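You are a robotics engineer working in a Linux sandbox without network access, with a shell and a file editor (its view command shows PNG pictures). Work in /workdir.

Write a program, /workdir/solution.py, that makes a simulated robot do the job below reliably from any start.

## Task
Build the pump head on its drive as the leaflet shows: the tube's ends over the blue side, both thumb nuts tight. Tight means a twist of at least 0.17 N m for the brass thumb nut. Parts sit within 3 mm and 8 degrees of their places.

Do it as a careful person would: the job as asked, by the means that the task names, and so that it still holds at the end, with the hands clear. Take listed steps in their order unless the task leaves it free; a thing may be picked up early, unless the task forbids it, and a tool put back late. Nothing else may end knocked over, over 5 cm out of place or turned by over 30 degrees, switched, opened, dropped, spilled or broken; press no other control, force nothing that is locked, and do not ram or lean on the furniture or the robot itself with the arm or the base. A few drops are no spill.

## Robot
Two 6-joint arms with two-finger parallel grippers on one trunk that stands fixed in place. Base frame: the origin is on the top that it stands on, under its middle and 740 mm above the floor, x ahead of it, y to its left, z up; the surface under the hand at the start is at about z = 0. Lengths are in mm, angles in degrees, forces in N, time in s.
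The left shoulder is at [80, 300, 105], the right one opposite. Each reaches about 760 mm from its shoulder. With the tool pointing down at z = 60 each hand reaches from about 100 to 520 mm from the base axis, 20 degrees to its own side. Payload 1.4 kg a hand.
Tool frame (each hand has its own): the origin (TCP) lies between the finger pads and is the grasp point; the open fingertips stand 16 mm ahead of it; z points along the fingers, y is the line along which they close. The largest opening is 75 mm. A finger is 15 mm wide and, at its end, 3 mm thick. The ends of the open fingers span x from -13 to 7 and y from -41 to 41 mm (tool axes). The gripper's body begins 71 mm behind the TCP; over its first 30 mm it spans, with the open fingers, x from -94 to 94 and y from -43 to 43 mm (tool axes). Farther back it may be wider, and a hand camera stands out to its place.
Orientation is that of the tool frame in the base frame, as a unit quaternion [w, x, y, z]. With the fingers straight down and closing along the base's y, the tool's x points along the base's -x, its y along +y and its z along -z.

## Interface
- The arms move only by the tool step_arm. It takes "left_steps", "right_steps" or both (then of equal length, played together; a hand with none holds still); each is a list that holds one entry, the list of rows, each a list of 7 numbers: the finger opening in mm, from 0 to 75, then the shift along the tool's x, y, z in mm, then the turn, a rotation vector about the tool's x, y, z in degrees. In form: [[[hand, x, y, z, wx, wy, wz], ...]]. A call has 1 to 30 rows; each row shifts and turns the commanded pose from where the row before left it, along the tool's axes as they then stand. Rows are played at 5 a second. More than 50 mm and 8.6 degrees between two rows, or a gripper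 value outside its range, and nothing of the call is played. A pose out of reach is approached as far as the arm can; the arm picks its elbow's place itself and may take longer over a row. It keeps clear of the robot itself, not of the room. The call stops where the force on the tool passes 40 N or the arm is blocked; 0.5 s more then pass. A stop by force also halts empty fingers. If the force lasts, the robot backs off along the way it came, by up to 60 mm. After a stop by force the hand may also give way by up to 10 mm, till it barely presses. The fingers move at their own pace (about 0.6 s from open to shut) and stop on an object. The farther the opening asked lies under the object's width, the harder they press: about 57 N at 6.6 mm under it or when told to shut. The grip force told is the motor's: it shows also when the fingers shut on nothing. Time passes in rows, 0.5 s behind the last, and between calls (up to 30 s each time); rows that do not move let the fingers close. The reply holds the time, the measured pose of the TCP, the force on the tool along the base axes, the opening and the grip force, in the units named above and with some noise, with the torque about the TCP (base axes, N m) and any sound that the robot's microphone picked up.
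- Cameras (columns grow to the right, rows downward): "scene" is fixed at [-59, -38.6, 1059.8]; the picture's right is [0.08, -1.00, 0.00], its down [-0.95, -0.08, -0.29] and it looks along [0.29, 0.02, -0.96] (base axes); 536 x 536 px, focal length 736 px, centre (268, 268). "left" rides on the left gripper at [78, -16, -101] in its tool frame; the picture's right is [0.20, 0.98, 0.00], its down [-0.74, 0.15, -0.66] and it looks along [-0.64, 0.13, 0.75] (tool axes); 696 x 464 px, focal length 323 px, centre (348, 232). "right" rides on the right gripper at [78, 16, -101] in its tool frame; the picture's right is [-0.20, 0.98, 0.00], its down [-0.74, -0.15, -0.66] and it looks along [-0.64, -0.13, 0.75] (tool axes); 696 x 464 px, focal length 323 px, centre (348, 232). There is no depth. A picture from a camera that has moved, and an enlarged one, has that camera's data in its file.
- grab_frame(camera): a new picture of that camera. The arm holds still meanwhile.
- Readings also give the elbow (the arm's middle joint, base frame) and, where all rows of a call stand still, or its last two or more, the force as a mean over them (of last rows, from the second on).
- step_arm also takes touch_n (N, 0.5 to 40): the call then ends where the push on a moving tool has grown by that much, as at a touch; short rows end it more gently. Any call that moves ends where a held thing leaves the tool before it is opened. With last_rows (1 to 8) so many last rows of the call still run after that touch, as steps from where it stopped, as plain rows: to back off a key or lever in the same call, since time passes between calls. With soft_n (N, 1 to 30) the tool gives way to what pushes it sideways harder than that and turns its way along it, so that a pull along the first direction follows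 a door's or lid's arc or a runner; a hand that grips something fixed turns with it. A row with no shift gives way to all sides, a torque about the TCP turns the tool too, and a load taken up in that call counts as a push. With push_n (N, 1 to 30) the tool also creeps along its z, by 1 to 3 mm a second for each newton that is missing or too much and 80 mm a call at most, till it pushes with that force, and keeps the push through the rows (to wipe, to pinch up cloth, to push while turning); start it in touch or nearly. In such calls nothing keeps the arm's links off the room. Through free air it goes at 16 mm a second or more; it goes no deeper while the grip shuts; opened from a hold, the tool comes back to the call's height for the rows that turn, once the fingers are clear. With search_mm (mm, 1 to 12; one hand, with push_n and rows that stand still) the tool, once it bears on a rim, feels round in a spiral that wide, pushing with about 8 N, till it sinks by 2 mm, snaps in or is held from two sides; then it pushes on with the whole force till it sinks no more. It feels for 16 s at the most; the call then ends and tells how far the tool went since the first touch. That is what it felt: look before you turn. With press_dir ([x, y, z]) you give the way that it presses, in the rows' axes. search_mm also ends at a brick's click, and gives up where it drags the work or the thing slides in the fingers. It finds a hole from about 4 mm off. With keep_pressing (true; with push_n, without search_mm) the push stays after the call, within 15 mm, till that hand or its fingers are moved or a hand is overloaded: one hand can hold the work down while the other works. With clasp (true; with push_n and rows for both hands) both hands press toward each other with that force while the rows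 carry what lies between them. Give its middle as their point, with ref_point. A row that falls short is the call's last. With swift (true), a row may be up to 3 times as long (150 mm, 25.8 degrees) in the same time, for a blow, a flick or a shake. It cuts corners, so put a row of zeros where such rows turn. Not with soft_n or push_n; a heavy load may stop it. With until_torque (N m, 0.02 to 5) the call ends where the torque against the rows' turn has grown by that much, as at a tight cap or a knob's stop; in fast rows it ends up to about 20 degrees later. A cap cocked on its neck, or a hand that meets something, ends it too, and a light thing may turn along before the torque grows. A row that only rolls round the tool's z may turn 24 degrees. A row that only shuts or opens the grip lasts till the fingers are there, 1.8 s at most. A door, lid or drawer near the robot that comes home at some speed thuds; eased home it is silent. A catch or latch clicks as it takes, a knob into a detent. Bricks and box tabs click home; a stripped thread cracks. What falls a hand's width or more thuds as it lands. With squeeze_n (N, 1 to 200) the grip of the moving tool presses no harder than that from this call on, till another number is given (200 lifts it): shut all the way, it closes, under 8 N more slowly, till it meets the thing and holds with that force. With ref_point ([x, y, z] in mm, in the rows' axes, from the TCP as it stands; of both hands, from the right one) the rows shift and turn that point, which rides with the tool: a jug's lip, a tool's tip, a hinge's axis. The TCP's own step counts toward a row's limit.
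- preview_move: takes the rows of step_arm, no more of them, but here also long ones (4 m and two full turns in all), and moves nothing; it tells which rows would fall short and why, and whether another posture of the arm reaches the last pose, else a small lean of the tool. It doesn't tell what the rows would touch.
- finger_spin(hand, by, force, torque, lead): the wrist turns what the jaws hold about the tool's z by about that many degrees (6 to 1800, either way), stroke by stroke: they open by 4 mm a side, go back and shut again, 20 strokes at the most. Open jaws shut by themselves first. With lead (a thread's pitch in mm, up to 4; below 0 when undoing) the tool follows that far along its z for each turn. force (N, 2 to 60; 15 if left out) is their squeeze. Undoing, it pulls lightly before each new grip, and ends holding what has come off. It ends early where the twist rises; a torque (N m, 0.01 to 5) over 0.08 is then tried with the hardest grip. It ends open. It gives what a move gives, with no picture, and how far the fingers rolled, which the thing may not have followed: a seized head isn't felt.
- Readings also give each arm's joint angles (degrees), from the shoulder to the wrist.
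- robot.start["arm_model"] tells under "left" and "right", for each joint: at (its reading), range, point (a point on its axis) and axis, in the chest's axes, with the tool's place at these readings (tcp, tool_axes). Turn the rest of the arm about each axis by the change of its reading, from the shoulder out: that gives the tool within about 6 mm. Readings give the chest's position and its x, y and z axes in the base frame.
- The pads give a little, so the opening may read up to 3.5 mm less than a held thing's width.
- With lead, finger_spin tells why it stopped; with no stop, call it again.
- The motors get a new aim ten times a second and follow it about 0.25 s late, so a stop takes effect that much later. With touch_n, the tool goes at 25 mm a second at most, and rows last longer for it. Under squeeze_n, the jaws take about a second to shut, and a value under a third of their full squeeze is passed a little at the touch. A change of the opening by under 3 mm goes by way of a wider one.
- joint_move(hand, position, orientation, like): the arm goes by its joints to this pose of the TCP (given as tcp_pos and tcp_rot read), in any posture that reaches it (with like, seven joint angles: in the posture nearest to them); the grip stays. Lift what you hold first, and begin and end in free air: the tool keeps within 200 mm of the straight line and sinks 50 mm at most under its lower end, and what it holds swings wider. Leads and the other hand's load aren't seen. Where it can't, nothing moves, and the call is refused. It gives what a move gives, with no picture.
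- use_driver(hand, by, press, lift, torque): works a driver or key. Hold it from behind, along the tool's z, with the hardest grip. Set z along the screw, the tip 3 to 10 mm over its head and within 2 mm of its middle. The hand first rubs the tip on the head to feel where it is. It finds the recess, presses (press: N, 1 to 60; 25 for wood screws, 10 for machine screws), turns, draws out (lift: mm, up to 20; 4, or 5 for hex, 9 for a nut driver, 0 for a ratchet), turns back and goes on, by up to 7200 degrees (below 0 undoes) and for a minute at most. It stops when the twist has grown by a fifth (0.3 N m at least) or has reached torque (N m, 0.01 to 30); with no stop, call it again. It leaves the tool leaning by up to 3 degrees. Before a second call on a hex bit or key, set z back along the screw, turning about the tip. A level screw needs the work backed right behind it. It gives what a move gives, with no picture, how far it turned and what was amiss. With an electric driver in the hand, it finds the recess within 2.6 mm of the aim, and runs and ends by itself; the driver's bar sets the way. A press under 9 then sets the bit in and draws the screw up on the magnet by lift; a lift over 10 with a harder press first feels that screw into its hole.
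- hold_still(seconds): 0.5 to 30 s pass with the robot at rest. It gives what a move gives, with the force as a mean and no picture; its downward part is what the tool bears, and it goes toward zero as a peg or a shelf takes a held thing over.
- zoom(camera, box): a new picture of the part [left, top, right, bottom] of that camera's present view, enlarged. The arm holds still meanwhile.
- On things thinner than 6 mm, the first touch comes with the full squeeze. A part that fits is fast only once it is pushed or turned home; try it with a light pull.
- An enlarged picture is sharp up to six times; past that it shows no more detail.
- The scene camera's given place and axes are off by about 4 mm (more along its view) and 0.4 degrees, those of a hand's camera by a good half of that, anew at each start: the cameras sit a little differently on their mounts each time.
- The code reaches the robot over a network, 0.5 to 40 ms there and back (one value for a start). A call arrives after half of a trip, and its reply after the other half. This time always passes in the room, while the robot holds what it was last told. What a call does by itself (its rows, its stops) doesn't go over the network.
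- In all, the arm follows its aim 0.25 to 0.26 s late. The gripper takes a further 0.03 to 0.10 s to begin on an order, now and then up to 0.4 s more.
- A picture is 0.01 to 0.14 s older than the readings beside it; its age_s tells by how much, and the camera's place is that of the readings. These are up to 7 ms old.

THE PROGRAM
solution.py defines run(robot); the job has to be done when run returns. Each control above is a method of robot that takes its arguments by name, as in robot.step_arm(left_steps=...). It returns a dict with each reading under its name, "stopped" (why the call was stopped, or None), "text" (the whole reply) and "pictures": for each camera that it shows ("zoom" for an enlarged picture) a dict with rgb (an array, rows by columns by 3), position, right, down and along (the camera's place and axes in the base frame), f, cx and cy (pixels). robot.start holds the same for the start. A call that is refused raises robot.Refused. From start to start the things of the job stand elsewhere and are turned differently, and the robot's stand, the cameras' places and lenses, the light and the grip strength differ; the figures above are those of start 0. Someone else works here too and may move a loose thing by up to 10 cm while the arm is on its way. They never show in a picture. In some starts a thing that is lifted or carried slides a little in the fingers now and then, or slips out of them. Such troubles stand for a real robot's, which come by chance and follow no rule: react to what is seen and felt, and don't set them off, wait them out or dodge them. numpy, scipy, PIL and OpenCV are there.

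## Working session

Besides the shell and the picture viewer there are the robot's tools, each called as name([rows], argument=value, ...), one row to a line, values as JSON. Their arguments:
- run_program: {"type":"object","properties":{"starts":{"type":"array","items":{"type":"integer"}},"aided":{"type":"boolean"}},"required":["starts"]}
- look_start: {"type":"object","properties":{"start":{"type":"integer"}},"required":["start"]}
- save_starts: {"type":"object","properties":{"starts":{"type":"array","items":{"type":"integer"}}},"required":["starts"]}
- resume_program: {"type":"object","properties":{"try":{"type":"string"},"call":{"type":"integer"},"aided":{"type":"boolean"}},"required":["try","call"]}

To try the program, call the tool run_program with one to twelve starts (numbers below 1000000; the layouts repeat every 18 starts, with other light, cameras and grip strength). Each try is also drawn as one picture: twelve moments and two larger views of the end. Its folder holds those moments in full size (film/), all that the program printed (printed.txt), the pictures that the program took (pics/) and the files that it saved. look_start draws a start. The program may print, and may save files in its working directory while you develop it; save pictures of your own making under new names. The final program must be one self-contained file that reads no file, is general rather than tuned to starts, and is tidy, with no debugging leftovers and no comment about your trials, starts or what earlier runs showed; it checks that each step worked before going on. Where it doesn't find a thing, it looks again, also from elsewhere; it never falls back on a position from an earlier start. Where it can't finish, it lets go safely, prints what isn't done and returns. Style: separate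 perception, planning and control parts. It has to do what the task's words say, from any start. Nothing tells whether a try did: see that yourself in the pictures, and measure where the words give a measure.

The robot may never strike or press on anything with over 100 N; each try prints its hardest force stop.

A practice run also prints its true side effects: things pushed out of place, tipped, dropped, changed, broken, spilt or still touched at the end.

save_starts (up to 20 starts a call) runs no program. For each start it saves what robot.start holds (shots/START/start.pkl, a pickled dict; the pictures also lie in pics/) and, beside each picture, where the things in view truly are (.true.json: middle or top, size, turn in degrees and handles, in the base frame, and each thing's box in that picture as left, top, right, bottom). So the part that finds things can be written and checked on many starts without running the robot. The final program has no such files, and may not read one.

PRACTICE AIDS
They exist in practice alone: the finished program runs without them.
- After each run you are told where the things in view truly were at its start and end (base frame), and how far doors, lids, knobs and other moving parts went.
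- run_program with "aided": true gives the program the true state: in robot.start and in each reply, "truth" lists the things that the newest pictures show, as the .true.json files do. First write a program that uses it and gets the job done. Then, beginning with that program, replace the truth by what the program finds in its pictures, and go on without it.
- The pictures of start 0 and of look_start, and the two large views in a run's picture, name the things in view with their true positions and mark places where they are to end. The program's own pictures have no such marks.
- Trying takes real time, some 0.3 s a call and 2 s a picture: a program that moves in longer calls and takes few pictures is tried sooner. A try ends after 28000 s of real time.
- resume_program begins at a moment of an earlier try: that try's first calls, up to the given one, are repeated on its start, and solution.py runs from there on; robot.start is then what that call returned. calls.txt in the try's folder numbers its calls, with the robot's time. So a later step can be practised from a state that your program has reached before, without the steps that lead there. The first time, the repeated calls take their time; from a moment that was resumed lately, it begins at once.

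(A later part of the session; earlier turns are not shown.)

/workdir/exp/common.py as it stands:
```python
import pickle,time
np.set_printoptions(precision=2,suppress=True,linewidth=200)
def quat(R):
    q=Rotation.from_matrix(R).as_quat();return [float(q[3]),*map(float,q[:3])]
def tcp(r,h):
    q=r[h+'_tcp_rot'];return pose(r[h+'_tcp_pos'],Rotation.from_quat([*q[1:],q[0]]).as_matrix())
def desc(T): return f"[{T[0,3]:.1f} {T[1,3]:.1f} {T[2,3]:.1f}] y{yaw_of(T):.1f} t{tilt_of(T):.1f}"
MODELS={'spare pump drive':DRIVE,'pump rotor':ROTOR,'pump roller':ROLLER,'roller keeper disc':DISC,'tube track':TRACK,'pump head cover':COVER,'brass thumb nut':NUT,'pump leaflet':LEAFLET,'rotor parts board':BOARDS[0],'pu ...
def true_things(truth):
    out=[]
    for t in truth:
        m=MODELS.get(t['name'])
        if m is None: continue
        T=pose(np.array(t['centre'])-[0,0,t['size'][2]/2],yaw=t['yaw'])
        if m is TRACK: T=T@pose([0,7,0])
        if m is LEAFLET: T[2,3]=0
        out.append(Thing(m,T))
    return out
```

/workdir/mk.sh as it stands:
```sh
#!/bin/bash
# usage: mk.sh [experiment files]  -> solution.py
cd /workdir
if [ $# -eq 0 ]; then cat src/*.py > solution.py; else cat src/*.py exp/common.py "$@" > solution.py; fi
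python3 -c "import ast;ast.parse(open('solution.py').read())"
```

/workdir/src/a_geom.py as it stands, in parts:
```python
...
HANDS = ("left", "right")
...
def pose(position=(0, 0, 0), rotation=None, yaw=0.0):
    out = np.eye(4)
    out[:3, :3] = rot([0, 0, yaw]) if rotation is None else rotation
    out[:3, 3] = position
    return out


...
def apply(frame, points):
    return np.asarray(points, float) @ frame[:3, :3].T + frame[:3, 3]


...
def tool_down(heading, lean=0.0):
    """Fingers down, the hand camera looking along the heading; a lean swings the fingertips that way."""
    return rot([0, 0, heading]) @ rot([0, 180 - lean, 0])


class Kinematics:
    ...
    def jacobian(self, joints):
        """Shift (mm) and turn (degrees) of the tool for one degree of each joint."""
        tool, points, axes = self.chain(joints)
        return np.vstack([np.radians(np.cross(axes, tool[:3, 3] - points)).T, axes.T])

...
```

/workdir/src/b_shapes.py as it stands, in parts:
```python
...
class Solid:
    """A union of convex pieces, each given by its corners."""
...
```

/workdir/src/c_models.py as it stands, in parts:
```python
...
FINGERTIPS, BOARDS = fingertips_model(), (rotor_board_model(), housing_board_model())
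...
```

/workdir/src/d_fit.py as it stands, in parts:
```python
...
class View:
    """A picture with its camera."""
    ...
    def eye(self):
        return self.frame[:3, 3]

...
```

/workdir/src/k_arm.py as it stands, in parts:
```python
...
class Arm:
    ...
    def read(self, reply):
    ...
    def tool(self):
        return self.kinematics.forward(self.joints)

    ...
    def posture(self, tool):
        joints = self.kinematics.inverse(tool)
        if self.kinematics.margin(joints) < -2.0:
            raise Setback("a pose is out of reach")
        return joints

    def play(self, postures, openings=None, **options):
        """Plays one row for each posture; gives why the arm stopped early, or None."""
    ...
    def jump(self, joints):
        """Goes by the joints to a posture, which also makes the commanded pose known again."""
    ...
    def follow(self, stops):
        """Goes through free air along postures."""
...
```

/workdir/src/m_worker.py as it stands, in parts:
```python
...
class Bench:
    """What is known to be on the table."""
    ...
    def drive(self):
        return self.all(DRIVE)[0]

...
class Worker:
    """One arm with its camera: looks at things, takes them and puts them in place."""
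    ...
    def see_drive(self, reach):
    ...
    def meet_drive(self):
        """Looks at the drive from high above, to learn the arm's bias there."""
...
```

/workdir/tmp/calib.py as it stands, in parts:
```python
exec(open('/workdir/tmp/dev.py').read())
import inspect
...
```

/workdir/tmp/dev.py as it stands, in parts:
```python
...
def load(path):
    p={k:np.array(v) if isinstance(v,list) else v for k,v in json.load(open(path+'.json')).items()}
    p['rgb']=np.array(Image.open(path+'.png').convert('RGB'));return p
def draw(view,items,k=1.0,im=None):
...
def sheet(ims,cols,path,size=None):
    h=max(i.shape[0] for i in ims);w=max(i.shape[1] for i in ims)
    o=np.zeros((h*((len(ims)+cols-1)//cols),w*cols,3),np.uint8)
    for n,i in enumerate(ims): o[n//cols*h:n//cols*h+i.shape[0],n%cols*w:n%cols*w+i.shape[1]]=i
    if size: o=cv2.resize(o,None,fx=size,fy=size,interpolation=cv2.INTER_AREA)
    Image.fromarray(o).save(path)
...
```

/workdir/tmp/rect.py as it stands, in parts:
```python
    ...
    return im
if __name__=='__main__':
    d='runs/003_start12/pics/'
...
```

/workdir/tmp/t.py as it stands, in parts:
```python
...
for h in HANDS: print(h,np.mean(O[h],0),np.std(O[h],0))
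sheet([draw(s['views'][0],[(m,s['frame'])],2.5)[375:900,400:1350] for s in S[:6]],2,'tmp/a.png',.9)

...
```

```bash
cd /workdir; head -60 runs/012_start6/printed.txt; ls runs/012_start6/pics | head -5; cat > tmp/fits.py <<'EOF'
# usage: fits.py rundir call,call,...  [scale]
exec(open('/workdir/tmp/dev.py').read())
ALL={m.name:m for m in [v for v in list(globals().values()) if isinstance(v,Model)]+list(BOARDS)}
def view_of(run,call,cam=None,balance=1):
    f=sorted(glob.glob(f'{run}/pics/{call:03d}_*.png'))[0][:-4]
    return View(load(f),balance,cam)
def entries(run):
    L=pickle.load(open(run+'/fits.pkl','rb'))
    return L
def scr(e): return [(Solid(p),f,g) for p,f,g in e['screens']]
if __name__=='__main__' and len(sys.argv)>2:
    run=sys.argv[1] if '/' in sys.argv[1] else 'runs/'+sys.argv[1];L=entries(run);ims=[]
    for c in map(int,sys.argv[2].split(',')):
        es={e['model']+str(np.round(e['guess'][:2,3]/30)):e for e in L if e['call']==c}
        if not es: v=view_of(run,c);im=draw(v,[])
        else:
            e=list(es.values())[0];v=view_of(run,c,e['cam'],e['balance'])
            im=None
            for e in es.values():
                v.frame=e['cam'];im=draw(v,[(ALL[e['model']],e['frame'],scr(e))],1,im)
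        cv2.putText(im,str(c),(5,20),0,.7,(255,255,0),2);ims.append(im)
    sheet(ims,2 if len(ims)<7 else 3,'tmp/a.png',float(sys.argv[3]) if len(sys.argv)>3 else None)
EOF
python3 tmp/fits.py 012_start6 63,68,71,74,70,73
```

```text
   2 l meet_drive ()
   3   l travel -> q [61. -1. 96. 85. 90.  0.] at [166. 106. 166.]
   4     match drive s0.94 n375 pic4 moved [ 3.2  0.7  3.2  1.  -1.2 -1.7]
   4   l register -> bias [ 0.59  0.64  0.19 -0.33  1.5   2.29]
   5     match fingertips s0.97 n80 pic5 moved [ 1.2  0.9 -3.7  0.  -0.  -0.1]
   6     refine drive s0.91 n380 pic6 moved [ 0.3  1.3 -3.4 -0.2 -0.  -0. ]
   6   l register -> bias [ 0.38  0.23 -0.24  0.29  1.44  2.12]
   6  choose -> 1.0 4.4 lean 0 cpu 0
   6  choose -> -1.0 inf 
   6 l pick (rotor[474.0 327.0 0.5] y-71.0 t0.0 seat[ 0.  0. 60.])
   6    choose -> 1.0 4.4 lean 0 cpu 0
   7   l travel -> q [ -2.  43.  56.  80.  89. -24.] at [474. 327.  79.]
   8     match rotor s0.86 n288 pic8 moved [-1.5 -0.5 -2.9 -1.1  1.6 -0.9]
   9     refine rotor s0.91 n288 pic9 moved [-0.2 -0.4  0.5  1.  -0.5  0.8]
   9     match roller s0.92 n174 pic8 moved [ 0.4 -1.   1.3  0.2  0.1 -0. ]
   9     match rotor board s0.00 n0 pic8 moved [ 0.  0. -0.  0.  0.  0.]
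   9    choose -> 1.0 4.6 lean 0 cpu 2
  11   l settle -> miss [-0.69 -1.11 -0.04] rot [-0.22  0.25 -0.12]
  12     refine rotor s0.87 n285 pic12 moved [ 1.8  0.9  0.  -0.1  0.1 -0.2]
  13   l settle -> miss [-0.24  0.71  0.95] rot [-0.14 -0.14  0.09]
  17     refine rotor s0.89 n254 pic17 moved [-0.2 -0.1  0.5 -0.   0.1 -0.1]
  17   l see_held -> hold [ 0.23  0.03 16.96] axis [ -0.07  -0.01 -57.3 ] width 48.5
  17 l insert (seat[ 0.  0. 60.])
  18   l travel -> q [ 51.  -5. 105.  80.  89.  47.] at [171. 106. 146.]
  19     match drive s0.89 n274 pic19 moved [-3.1  1.7 -0.8 -0.5 -0.  -0. ]
  19   l register -> bias [ 0.52 -1.01  0.69  0.13  1.18  2.27]
  20     refine rotor s0.83 n254 pic20 moved [ 0.   0.1 -0.1 -0.   0.1  0.2]
  20   l see_held -> hold [ 0.18  0.06 17.04] axis [ -0.12  -0.06 -57.3 ] width 48.5
  20   l see_work -> [1.2 -1.6 69.8] y120.1 t1.0 lag [ 0.33  0.08  0.69 -0.26  0.08  0.41] F [0.3, 0.0, -0.1]
  23   l settle -> miss [0.49 1.46 0.25] rot [ 0.35  0.12 -0.05]
  24     refine drive s0.75 n325 pic24 moved [-0.6 -0.7  0.2  0.9 -0.   0.1]
  24   l register -> bias [ 1.14 -0.08 -0.11  0.79  1.69  2.76]
  25     refine rotor s0.73 n254 pic25 moved [-0.  -0.   0.  -0.  -0.1 -0.2]
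  25   l see_held -> hold [ 0.21  0.04 17.  ] axis [ -0.07   0.02 -57.3 ] width 48.5
  25   l see_work -> [-0.0 -0.5 12.1] y119.6 t1.2 lag [ 0.28  0.29  0.77 -0.76  0.36  0.52] F [0.0, -0.4, 0.9]
  29   l settle -> miss [ 0.19  0.02 -0.23] rot [-0.18 -0.1   0.11]
  31     refine drive s0.80 n323 pic31 moved [ 4.5  0.8 -0.5 -0.1 -0.2  0. ]
  31   l register -> bias [ 0.26  0.02 -0.35  0.71  1.8   1.84]
  32     refine rotor s0.75 n254 pic32 moved [-0. -0.  0. -0.  0. -0.]
  32   l see_held -> hold [ 0.24  0.04 16.97] axis [ -0.1    0.02 -57.3 ] width 48.5
  32   l see_work -> [-3.9 -1.0 7.2] y120.1 t0.2 lag [ 0.21  0.46  2.01 -2.26  0.41  0.17] F [2.2, 0.0, 8.7]
  34   l settle -> miss [-0.42  0.66  0.46] rot [ 0.07  0.11 -0.29]
  35     refine drive s0.82 n325 pic35 moved [ 0.4 -0.4  0.4 -0.2 -0.1  0. ]
  35   l register -> bias [ 0.2  -0.07 -0.19  0.42  1.76  1.74]
  36     refine rotor s0.76 n254 pic36 moved [ 0.  0. -0.  0. -0. -0.]
  36   l see_held -> hold [ 0.22  0.03 16.99] axis [ -0.08   0.04 -57.3 ] width 48.5
  36   l see_work -> [-0.1 -0.4 12.0] y119.6 t0.1 lag [ 0.24  0.51  0.34 -0.31  0.38  0.59] F [0.0, -0.3, 0.0]
  41   l settle -> miss [-0.37 -0.8  -0.1 ] rot [0.19 0.09 0.31]
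  43     refine drive s0.82 n293 pic43 moved [ 0.2  0.6 -0.1 -0.1  0.1 -0.2]
  43   l register -> bias [-0.06 -0.18 -0.08  0.44  1.6   1.72]
  44     refine rotor s0.73 n242 pic44 moved [-0.  -0.   0.1 -0.   0.1  0.1]
  44   l see_held -> hold [ 0.27  0.02 16.93] axis [ -0.13   0.01 -57.3 ] width 48.5
  44   l see_work -> [0.5 0.2 -0.3] y120.5 t0.3 lag [ 0.24  0.21  0.65 -0.51  0.33  0.09] F [0.3, -0.1, 1.7]
  44   l release ()
  48     refine drive s0.88 n334 pic48 moved [-0.4 -1.7  0.4 -0.1  0.1  0.1]
  48   l register -> bias [ 0.13  0.04 -0.19  0.27  1.5   1.83]
  49     refine rotor s0.85 n249 pic49 moved [-0.  -0.5 -0.3 -0.2  0.   0.7]
  49 l insert -> [-0.1 -0.6 -0.3] y0.7 t0.2
  49  choose -> 1.0 6.0 lean 0 cpu 3
  49  choose -> -1.0 1163.3 lean 25 cpu 3
000_left.json
000_left.png
000_right.json
000_right.png
000_scene.jsonTraceback (most recent call last):
  File "/workdir/tmp/fits.py", line 17, in <module>
    e=list(es.values())[0];v=view_of(run,c,e['cam'],e['balance'])
                             ~~~~~~~^^^^^^^^^^^^^^^^^^^^^^^^^^^^^
  File "/workdir/tmp/fits.py", line 5, in view_of
    f=sorted(glob.glob(f'{run}/pics/{call:03d}_*.png'))[0][:-4]
      ~~~~~~~~~~~~~~~~~~~~~~~~~~~~~~~~~~~~~~~~~~~~~~~~~^^^
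IndexError: list index out of range
```

View /workdir/tmp/a.png

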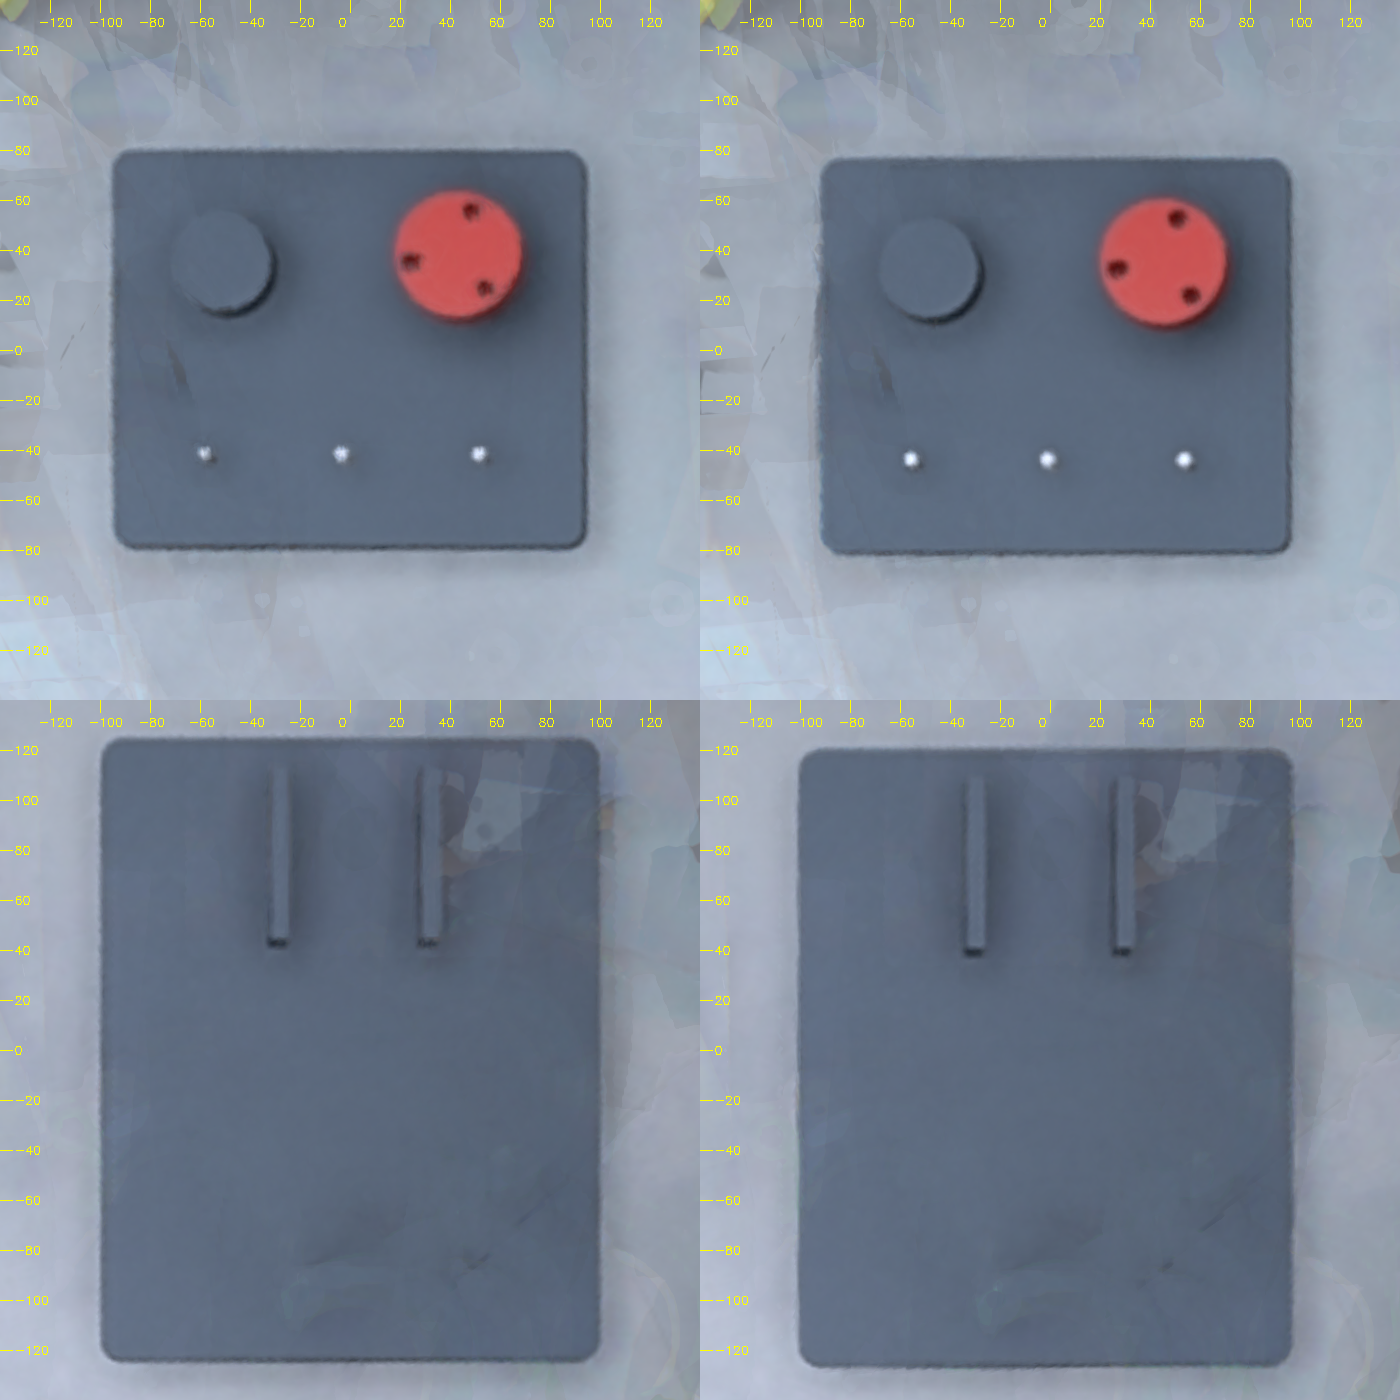

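```bash
cd /workdir; ls runs/012_start6/pics | tr '\n' ' '; head -12 runs/012_start6/calls.txt | cut -c1-200; cat runs/012_start6/pics/003*.json
```

```text
000_left.json 000_left.png 000_right.json 000_right.png 000_scene.json 000_scene.png 005_zoom.json 005_zoom.png 006_zoom.json 006_zoom.png 007_zoom.json 007_zoom.png 009_left.json 009_left.png 010_zoom.json 010_zoom.png 014_zoom.json 014_zoom.png 020_zoom.json 020_zoom.png 023_zoom.json 023_zoom.png 024_zoom.json 024_zoom.png 029_zoom.json 029_zoom.png 030_zoom.json 030_zoom.png 037_zoom.json 037_zoom.png 038_zoom.json 038_zoom.png 042_zoom.json 042_zoom.png 043_zoom.json 043_zoom.png 052_zoom.json 052_zoom.png 053_zoom.json 053_zoom.png 058_zoom.json 058_zoom.png 059_zoom.json 059_zoom.png 061_left.json 061_left.png 062_zoom.json 062_zoom.png 066_zoom.json 066_zoom.png 072_zoom.json 072_zoom.png 074_zoom.json 074_zoom.png 075_zoom.json 075_zoom.png 080_zoom.json 080_zoom.png 081_zoom.json 081_zoom.png 084_zoom.json 084_zoom.png 085_zoom.json 085_zoom.png 087_zoom.json 087_zoom.png 088_zoom.json 088_zoom.png 1 1.4 s joint_move
2 2.7 s joint_move
3 5.5 s step_arm
4 5.5 s zoom
5 5.8 s zoom
6 5.8 s zoom
7 10.2 s step_arm
8 10.2 s grab_frame
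9 10.5 s zoom
10 13.1 s step_arm
11 14.7 s step_arm
12 14.7 s zoomcat: 'runs/012_start6/pics/003*.json': No such file or directory
```

```bash
cd /workdir; python3 - <<'EOF'
p='tmp/fits.py';s=open(p).read()
s=s.replace("""    f=sorted(glob.glob(f'{run}/pics/{call:03d}_*.png'))[0][:-4]
""","""    cs=[int(l.split()[0]) for l in open(run+'/calls.txt') if l.split()[-1] in ('zoom','grab_frame')]
    fs=sorted((f for f in glob.glob(f'{run}/pics/*.png') if '/000_' not in f),key=lambda f:int(f.split('/')[-1].split('_')[0]))
    f=fs[cs.index(call)][:-4]
""")
open(p,'w').write(s)
EOF
python3 tmp/fits.py 012_start6 63,68,71,74,24,31
```

```text
(no output)
```

View /workdir/tmp/a.png

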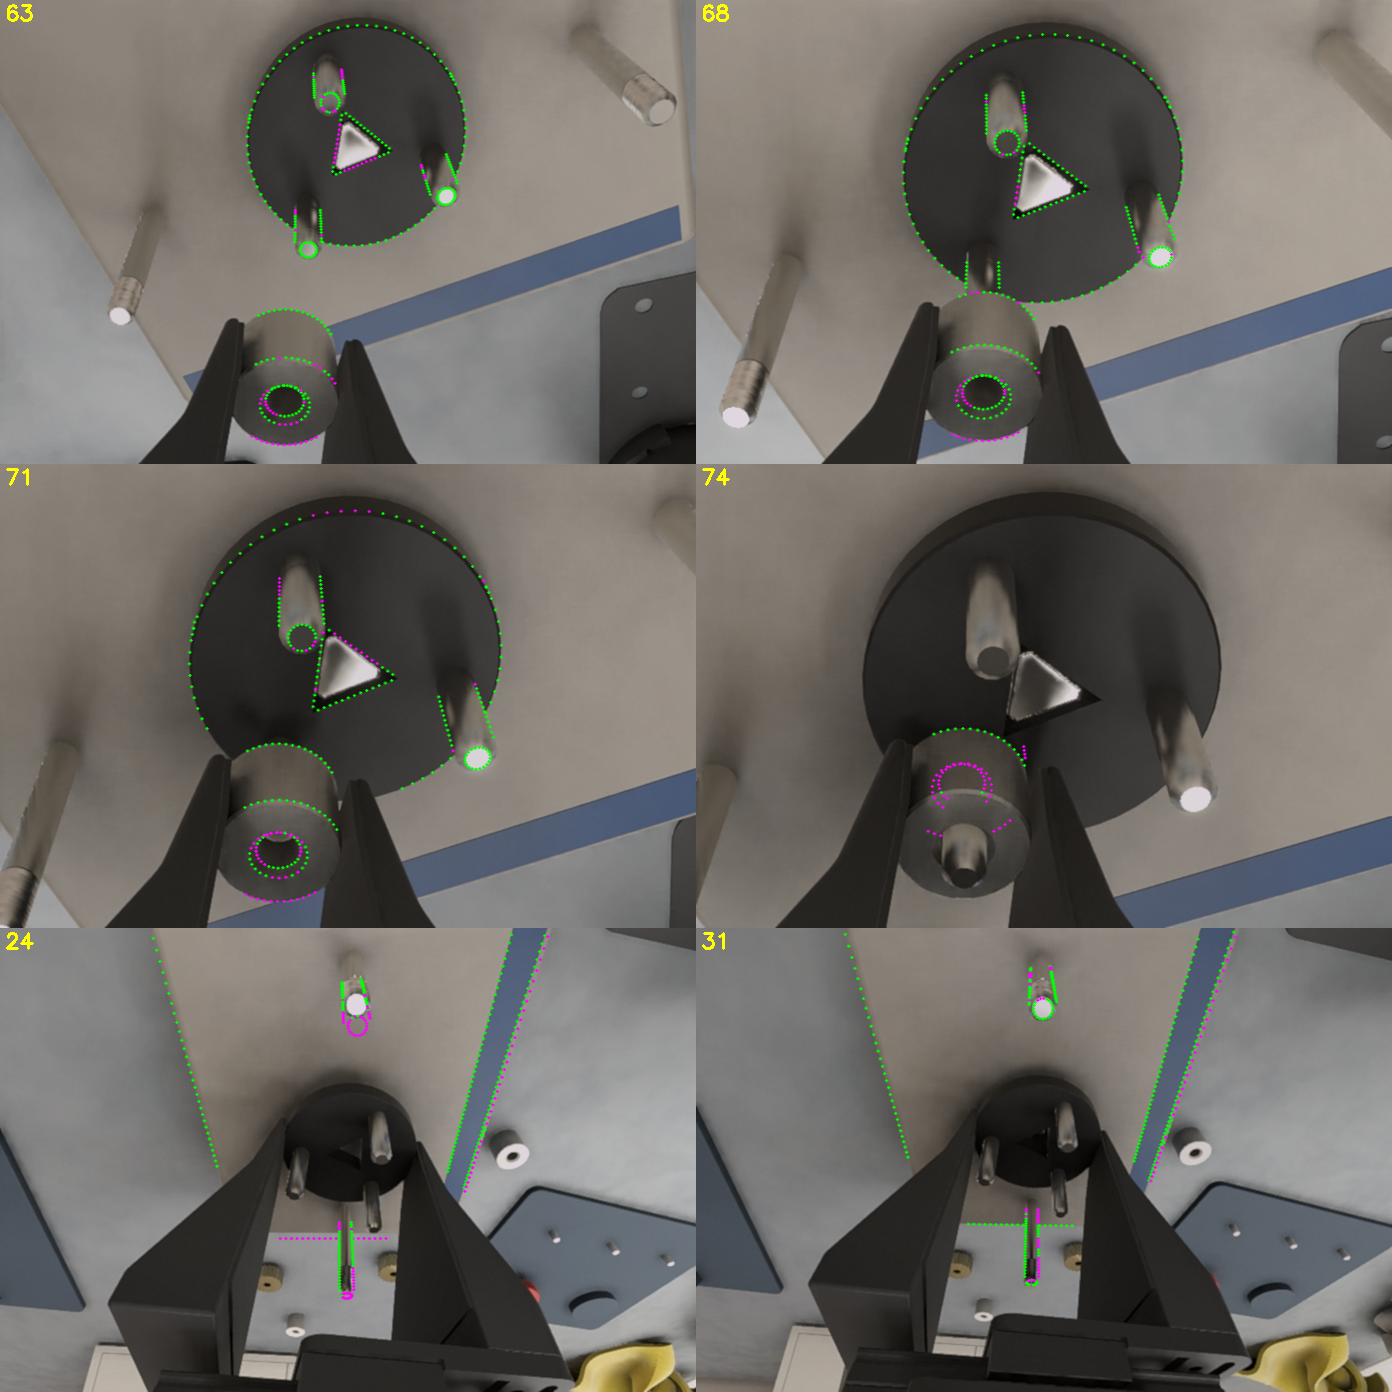

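```bash
cd /workdir; cat > exp/e6.py <<'EOF'
def run(robot):
    bench=Bench();bench.things=true_things(robot.start['truth'])
    L,R=W=[Worker(robot,h,bench) for h in HANDS];L.other,R.other=R,L
    for w in W: w.arm.jump(w.PARKED)
    L.meet_drive();a=L.arm
    G=pose(apply(bench.drive.frame,[0,0,135]),tool_down(-30));q0=a.posture(G)
    a.follow([q0]);L.see_drive(10);b0=a.kinematics.bias.copy();q0=a.aim.copy();j0=a.joints.copy()
    def rec(tag):
        L.see_drive(4);print(tag,'cmd',a.aim-q0,'read',a.joints-j0,'hid',a.kinematics.bias-b0,'true',a.tool[:3,3]-G[:3,3])
    for t in (1,3,10): a.read(robot.hold_still(seconds=t));rec(f'wait{t}')
    for j,s,n in ((0,.15,9),(1,.3,9)):
        e=np.eye(6)[j]
        for k in list(range(1,n))+list(range(n-2,-n,-1)):
            a.play([q0+e*s*k]);rec(f'J{j+1}')
        a.play([q0]*2)
    sink=np.linalg.solve(a.kinematics.jacobian(q0),[0,0,-1,0,0,0]);print(sink)
    for sgn in (1,-1):
        off=sgn*np.array([1,0,0,0,1,1.])
        a.play([q0+off*1.5-sink*10]*2+[q0-sink*5,q0,q0]);rec('side')
        for k in (1,2,3): a.play([q0+sink*3*k]*2);rec('down')
        a.play([q0-sink*5]*2);rec('up')
EOF
./mk.sh exp/e6.py
```

```text
(no output)
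```

run_program(starts=[15], aided=true)

```text
start 15: the program ran to its end; ended at 75 s after 132 calls; force stops 0; side effects: none; picture: runs/013_start15/film.png
truly, at the start (base frame, mm): spare pump drive middle [202.0, -26.0, 53.0], turned 149.0 degrees; pump rotor middle [442.0, 77.0, 16.0], turned 171.0 degrees; pump roller middle [373.0, 303.0, 14.0], turned -121.0 degrees; pump roller middle [209.0, 111.0, 8.0], turned 108.0 degrees; pump roller middle [376.0, 359.0, 8.0], turned 101.0 degrees; roller keeper disc middle [367.0, 169.0, 18.0], turned -110.0 degrees; tube track middle [267.0, -294.0, 23.0], turned -88.0 degrees; pump head cover middle [390.0, -381.0, 20.0], turned -95.0 degrees; brass thumb nut middle [367.0, 21.0, 8.0], turned -155.0 degrees; brass thumb nut middle [394.0, -62.0, 8.0], turned 8.0 degrees; pump housing board middle [328.0, -291.0, 8.0], turned -88.0 degrees; rotor parts board middle [335.0, 217.0, 8.0], turned -90.0 degrees; white spill cloth middle [339.0, 458.0, 18.0], its own corners [[412.0, 477.0, 3.0], [294.0, 417.0, 3.0], [215.0, 523.0, 3.0], [455.0, 521.0, 3.0]], 45% lying open; yellow spill cloth middle [526.0, 434.0, 21.0], its own corners [[548.0, 469.0, 3.0], [513.0, 538.0, 14.0], [442.0, 404.0, 3.0], [577.0, 312.0, 3.0]], 36% lying open; pump leaflet middle [609.0, -19.0, 133.0], turned -86.0 degrees
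truly, at the end (base frame, mm): spare pump drive middle [202.0, -26.0, 53.0], turned 149.0 degrees; pump rotor middle [442.0, 77.0, 16.0], turned 171.0 degrees; pump roller middle [373.0, 303.0, 14.0], turned -121.0 degrees; pump roller middle [209.0, 111.0, 8.0], turned 108.0 degrees; pump roller middle [376.0, 359.0, 8.0], turned 101.0 degrees; roller keeper disc middle [367.0, 169.0, 18.0], turned -110.0 degrees; tube track middle [267.0, -294.0, 23.0], turned -88.0 degrees; pump head cover middle [390.0, -381.0, 20.0], turned -95.0 degrees; brass thumb nut middle [394.0, -62.0, 8.0], turned 8.0 degrees; pump housing board middle [328.0, -291.0, 8.0], turned -88.0 degrees; rotor parts board middle [335.0, 217.0, 8.0], turned -90.0 degrees; pump leaflet middle [609.0, -19.0, 133.0], turned -86.0 degrees
26  0.06  0.1  -0.09 -0.05  0.01] true [ 1.41  1.71 -1.  ]
J2 cmd [ 0.  -0.9  0.   0.   0.   0. ] read [-0.31  1.05 -0.1   0.76 -0.23  0.32] hid [-0.26 -0.03  0.2  -0.28 -0.08  0.14] true [ 1.15  2.19 -0.78]
J2 cmd [ 0.  -1.2  0.   0.   0.   0. ] read [-0.28  0.46  0.15  0.44 -0.24  0.48] hid [-0.26  0.07  0.   -0.   -0.03 -0.01] true [0.98 2.38 1.76]
J2 cmd [ 0.  -1.5  0.   0.   0.   0. ] read [-0.33 -0.12  0.15  0.3  -0.32  0.35] hid [-0.21  0.24 -0.06  0.09  0.05  0.13] true [1.04 2.19 4.47]
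J2 cmd [ 0.  -1.8  0.   0.   0.   0. ] read [-0.32 -0.18  0.16  0.34 -0.32  0.36] hid [-0.23  0.22 -0.19  0.13  0.05  0.14] true [1.04 2.18 5.37]
J2 cmd [ 0.  -2.1  0.   0.   0.   0. ] read [-0.25 -0.22  0.04  0.51 -0.33  0.43] hid [-0.25  0.09  0.02 -0.05  0.07  0.07] true [0.7  2.37 6.01]
J2 cmd [ 0.  -2.4  0.   0.   0.   0. ] read [-0.23 -0.74  0.25  0.33 -0.33  0.36] hid [-0.18  0.29 -0.29  0.18  0.09  0.16] true [0.15 2.29 8.25]
[-0.   -0.04  0.29 -0.25 -0.    0.  ]
side cmd [0. 0. 0. 0. 0. 0.] read [-0.01  0.48 -0.61  0.91 -0.17  0.66] hid [ 0.05 -0.04  0.1  -0.08  0.08  0.23] true [-1.78  0.37  4.92]
down cmd [ 0.   -0.12  0.86 -0.74  0.    0.  ] read [ 0.03  0.35  0.37  0.14 -0.09  0.69] hid [-0.01  0.08 -0.05  0.05 -0.03  0.17] true [-1.81  0.62  1.52]
down cmd [ 0.   -0.23  1.72 -1.49  0.    0.  ] read [ 0.01  0.41  1.03 -0.41 -0.09  0.67] hid [ 0.    0.01  0.03  0.02 -0.03  0.19] true [-1.87  0.85 -1.53]
down cmd [ 0.   -0.35  2.58 -2.23  0.    0.  ] read [-0.    0.4   2.3  -1.26 -0.17  0.64] hid [-0.02  0.03  0.07 -0.01 -0.    0.2 ] true [-2.32  1.82 -7.  ]
up cmd [ 0.    0.19 -1.43  1.17  0.    0.  ] read [-0.03  0.4  -0.63  1.42 -0.09  0.62] hid [ 0.04  0.04  0.01 -0.15 -0.03  0.23] true [-2.31  1.74  5.64]
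side cmd [0. 0. 0. 0. 0. 0.] read [-0.29  0.48 -0.71  1.12 -0.4   0.37] hid [-0.29 -0.06  0.16 -0.14 -0.03  0.05] true [0.83 2.18 5.5 ]
down cmd [ 0.   -0.12  0.86 -0.74  0.    0.  ] read [-0.28  0.41  0.08  0.4  -0.4   0.38] hid [-0.3   0.07 -0.07  0.08 -0.05  0.05] true [0.84 2.02 2.75]
down cmd [ 0.   -0.23  1.72 -1.49  0.    0.  ] read [-0.26  0.41  0.96 -0.32 -0.4   0.39] hid [-0.25  0.01  0.07 -0.03 -0.04  0.02] true [ 0.4   2.02 -1.23]
down cmd [ 0.   -0.35  2.58 -2.23  0.    0.  ] read [-0.22  0.28  1.83 -1.06 -0.4   0.43] hid [-0.29  0.1  -0.02  0.06 -0.05 -0.02] true [ 0.34  2.13 -4.34]
up cmd [ 0.    0.19 -1.43  1.17  0.    0.  ] read [-0.21  0.39 -0.92  1.43 -0.4   0.33] hid [-0.22 -0.01  0.09 -0.11 -0.01  0.09] true [-0.16  2.22  6.96]
```

```bash
cd /workdir; head -44 runs/013_start15/printed.txt | sed -e 's/  */ /g' -e 's/ 0\. / 0 /g'
```

```text
wait1 cmd [0. 0 0. 0 0. 0.] read [-0.01 0.14 -0.16 0.18 0 -0.01] hid [-0. -0.16 0.21 -0.21 -0. 0.01] true [-0.27 -0.03 4.97]
wait3 cmd [0. 0 0. 0 0. 0.] read [-0.01 0.11 -0.07 0.12 0 -0.02] hid [-0.01 -0.04 0.05 -0.07 0 0.04] true [-0.18 0.02 4.76]
wait10 cmd [0. 0 0. 0 0. 0.] read [-0.06 -0.03 0.18 0.01 0 -0.06] hid [ 0 0.04 -0.01 -0.03 0.02 0.1 ] true [-0.16 0.45 4.35]
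J1 cmd [0.15 0 0. 0 0. 0 ] read [ 0.01 -0.04 0.2 0 0. 0 ] hid [-0.08 0.05 -0.03 -0.02 -0.02 0.08] true [-0.15 0.45 4.34]
J1 cmd [0.3 0 0. 0 0. 0 ] read [0.07 0.08 0.03 0.13 0.08 0.06] hid [-0.1 0.03 0.04 -0.07 -0.01 0.1 ] true [-0.2 0.33 4.18]
J1 cmd [0.45 0 0. 0 0. 0 ] read [ 0.15 0.07 0.14 0.11 -0. 0 ] hid [-0.21 -0.04 0.03 -0.1 0.01 0.12] true [-0.28 0.53 4.28]
J1 cmd [0.6 0 0. 0 0. 0 ] read [ 0.2 0.05 0.17 0.1 -0. 0.05] hid [-0.23 0 0. -0.08 0.06 0.1 ] true [-0.31 0.5 4.14]
J1 cmd [0.75 0 0. 0 0. 0 ] read [ 0.21 0.04 0.19 0.09 -0. 0.06] hid [-0.26 0.14 -0.19 0.06 0.03 0.1 ] true [-0.24 0.38 4.18]
J1 cmd [0.9 0 0. 0 0. 0 ] read [ 0.44 -0.01 0.24 0.08 -0.01 0.06] hid [-0.33 0.19 -0.22 0.06 -0.02 0.09] true [-1.25 0.01 4.07]
J1 cmd [1.05 0 0. 0 0. 0 ] read [ 0.58 0.04 0.16 0.1 -0.01 0.1 ] hid [-0.28 0.03 0.03 -0.08 0.02 0.04] true [-2.35 -0.32 3.96]
J1 cmd [1.2 0 0. 0 0. 0 ] read [ 0.76 -0.02 0.24 0.07 -0.01 0.14] hid [-0.28 0.14 -0.14 0.02 0.01 0.01] true [-3.42 -0.8 4.01]
J1 cmd [1.05 0 0. 0 0. 0 ] read [ 0.72 0 0.22 0.08 -0.01 0.09] hid [-0.24 0.14 -0.12 0.02 -0.01 0.05] true [-3.38 -0.8 3.97]
J1 cmd [0.9 0 0. 0 0. 0 ] read [ 0.64 0.18 0.08 0.21 -0.01 0.01] hid [-0.15 0.01 0.02 -0.11 0.02 0.15] true [-3.37 -0.81 3.65]
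J1 cmd [0.75 0 0. 0 0. 0 ] read [ 0.55 0.08 0.2 0.11 -0.09 0.07] hid [-0.07 0.08 -0.07 -0.03 0.08 0.08] true [-3.41 -0.79 3.71]
J1 cmd [0.6 0 0. 0 0. 0 ] read [ 0.51 0.1 0.17 0.12 -0.09 0.02] hid [-0.03 0.09 -0.08 -0.01 0.08 0.14] true [-3.39 -0.77 3.71]
J1 cmd [0.45 0 0. 0 0. 0 ] read [ 0.41 0.16 0.29 0.1 -0.08 0.03] hid [ 0.08 0.22 -0.25 0.08 0.1 0.15] true [-3.4 -0.78 2.84]
J1 cmd [0.3 0 0. 0 0. 0 ] read [ 0.31 0.3 0.09 0.17 -0.08 0.04] hid [ 0.06 0.01 0.06 -0.06 0.09 0.12] true [-2.78 -0.38 2.81]
J1 cmd [0.15 0 0. 0 0. 0 ] read [ 0.26 0.25 0.14 0.09 -0. 0.1 ] hid [ 0.03 0.08 -0.01 0.04 0.03 0.08] true [-2.25 -0.17 2.8 ]
J1 cmd [0. 0 0. 0 0. 0.] read [ 0.12 0.26 0.18 0.13 -0.08 0.07] hid [ 0.1 0.06 -0.06 0.01 0.08 0.1 ] true [-1.96 -0.03 2.86]
J1 cmd [-0.15 0 0. 0 0. 0 ] read [-0.1 0.26 0.15 0.08 -0. 0.22] hid [-0.02 0.13 -0.12 0.15 -0.1 0.04] true [-0.35 0.6 2.92]
J1 cmd [-0.3 0 0. 0 0. 0 ] read [-0.16 0.42 -0.04 0.26 0 0.29] hid [ 0.06 -0.06 0.15 -0.11 0.06 0.03] true [-0.07 0.72 2.62]
J1 cmd [-0.45 0 0. 0 0. 0 ] read [-0.35 0.44 -0.04 0.26 0.01 0.21] hid [-0. -0.15 0.22 -0.13 -0.05 0.05] true [1.05 1.38 2.85]
J1 cmd [-0.6 0 0. 0 0. 0 ] read [-0.35 0.44 -0.04 0.26 0.01 0.21] hid [ 0.05 -0.11 0.21 -0.13 0.06 0.11] true [1.03 1.31 2.6 ]
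J1 cmd [-0.75 0 0. 0 0. 0 ] read [-0.58 0.39 0 0.27 0.01 0.09] hid [ 0.04 -0.16 0.27 -0.21 -0.02 0.19] true [2.2 1.99 2.72]
J1 cmd [-0.9 0 0. 0 0. 0 ] read [-0.6 0.31 0.19 0.16 0.01 0.18] hid [ 0.02 0.01 0.03 -0.01 -0.05 0.09] true [2.23 2.18 2.49]
J1 cmd [-1.05 0 0. 0 0. 0 ] read [-0.84 0.38 0.12 0.25 -0.07 0.41] hid [ 0.01 -0.05 0.09 -0.09 0.02 -0.04] true [3.6 2.72 2.46]
J1 cmd [-1.2 0 0. 0 0. 0 ] read [-1.01 0.53 -0.07 0.38 0.02 0.27] hid [ 0.02 -0.32 0.46 -0.36 -0.04 0.09] true [4.53 3.32 2.43]
J2 cmd [0. 0.3 0 0. 0 0. ] read [-0.35 0.31 0.23 0.28 0.01 0.32] hid [-0.34 0.1 -0.1 0.01 -0.08 0.16] true [2.62 2.47 2.44]
J2 cmd [0. 0.6 0 0. 0 0. ] read [-0.35 0.36 0.23 0.23 0.01 0.32] hid [-0.28 -0.07 0.14 -0.13 0 0.17] true [2.37 2.54 2.07]
J2 cmd [0. 0.9 0 0. 0 0. ] read [-0.34 0.42 0.25 0.14 0.01 0.33] hid [-0.28 -0.04 0.1 -0.03 0.01 0.16] true [2.41 2.43 1.61]
J2 cmd [0. 1.2 0 0. 0 0. ] read [-0.34 1.12 0.25 0.33 -0.07 0.4 ] hid [-0.31 0.05 -0.05 -0.03 -0.09 0.07] true [ 2.22 2.2 -2.22]
J2 cmd [0. 1.5 0 0. 0 0. ] read [-0.32 1.66 0.08 0.45 -0.07 0.41] hid [-0.35 -0.09 0.2 -0.17 -0.12 0.05] true [ 2.23 2.17 -4.8 ]
J2 cmd [0. 1.8 0 0. 0 0. ] read [-0.35 1.92 0.31 0.37 -0.14 0.36] hid [-0.32 0.07 -0.08 0.03 -0.06 0.09] true [ 2.11 2.29 -7.06]
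J2 cmd [0. 2.1 0 0. 0 0. ] read [-0.33 1.96 0.29 0.26 -0.06 0.39] hid [-0.34 0.09 -0.13 0.13 -0.14 0.08] true [ 2.27 2.01 -7.15]
J2 cmd [0. 2.4 0 0. 0 0. ] read [-0.33 2.17 0.18 0.41 -0.14 0.38] hid [-0.31 -0.05 0.11 -0.12 -0.02 0.1 ] true [ 2.18 2.03 -8.11]
J2 cmd [0. 2.1 0 0. 0 0. ] read [-0.29 2.11 0.24 0.32 -0.07 0.42] hid [-0.33 0.07 -0.03 0.02 -0.08 0.07] true [ 2.13 1.9 -8.15]
J2 cmd [0. 1.8 0 0. 0 0. ] read [-0.29 2.21 0.12 0.67 -0.06 0.42] hid [-0.32 -0.1 0.19 -0.32 -0.09 0.06] true [ 1.89 2.22 -8.07]
J2 cmd [0. 1.5 0 0. 0 0. ] read [-0.21 2.23 0.04 0.65 0.02 0.39] hid [-0.39 -0. 0.11 -0.2 -0.21 0.09] true [ 1.84 1.95 -8.09]
J2 cmd [0. 1.2 0 0. 0 0. ] read [-0.35 2.16 0.11 0.57 -0.22 0.35] hid [-0.27 0.05 0.03 -0.11 -0.15 0.12] true [ 1.46 1.78 -7.86]
J2 cmd [0. 0.9 0 0. 0 0. ] read [-0.35 2.05 0.21 0.41 -0.22 0.36] hid [-0.21 0.14 -0.02 0.01 -0.04 0.15] true [ 1.37 1.8 -8.01]
J2 cmd [0. 0.6 0 0. 0 0. ] read [-0.32 2.01 0.2 0.38 -0.15 0.39] hid [-0.27 0.12 0 -0.02 -0.17 0.08] true [ 1.53 1.68 -7.71]
J2 cmd [0. 0.3 0 0. 0 0. ] read [-0.36 1.99 0.12 0.57 -0.22 0.35] hid [-0.21 0.24 -0.12 0.02 -0.05 0.19] true [ 1.42 1.73 -7.38]
J2 cmd [0. 0 0. 0 0. 0.] read [-0.28 1.34 0.32 0.2 -0.23 0.34] hid [-0.28 0.22 -0.15 0.11 -0.04 0.15] true [ 1.51 1.58 -4.36]
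J2 cmd [ 0 -0.3 0 0. 0 0. ] read [-0.34 1.34 0.25 0.53 -0.31 0.28] hid [-0.23 0.22 -0.2 0.01 0.02 0.22] true [ 1.29 1.98 -3.69]
```

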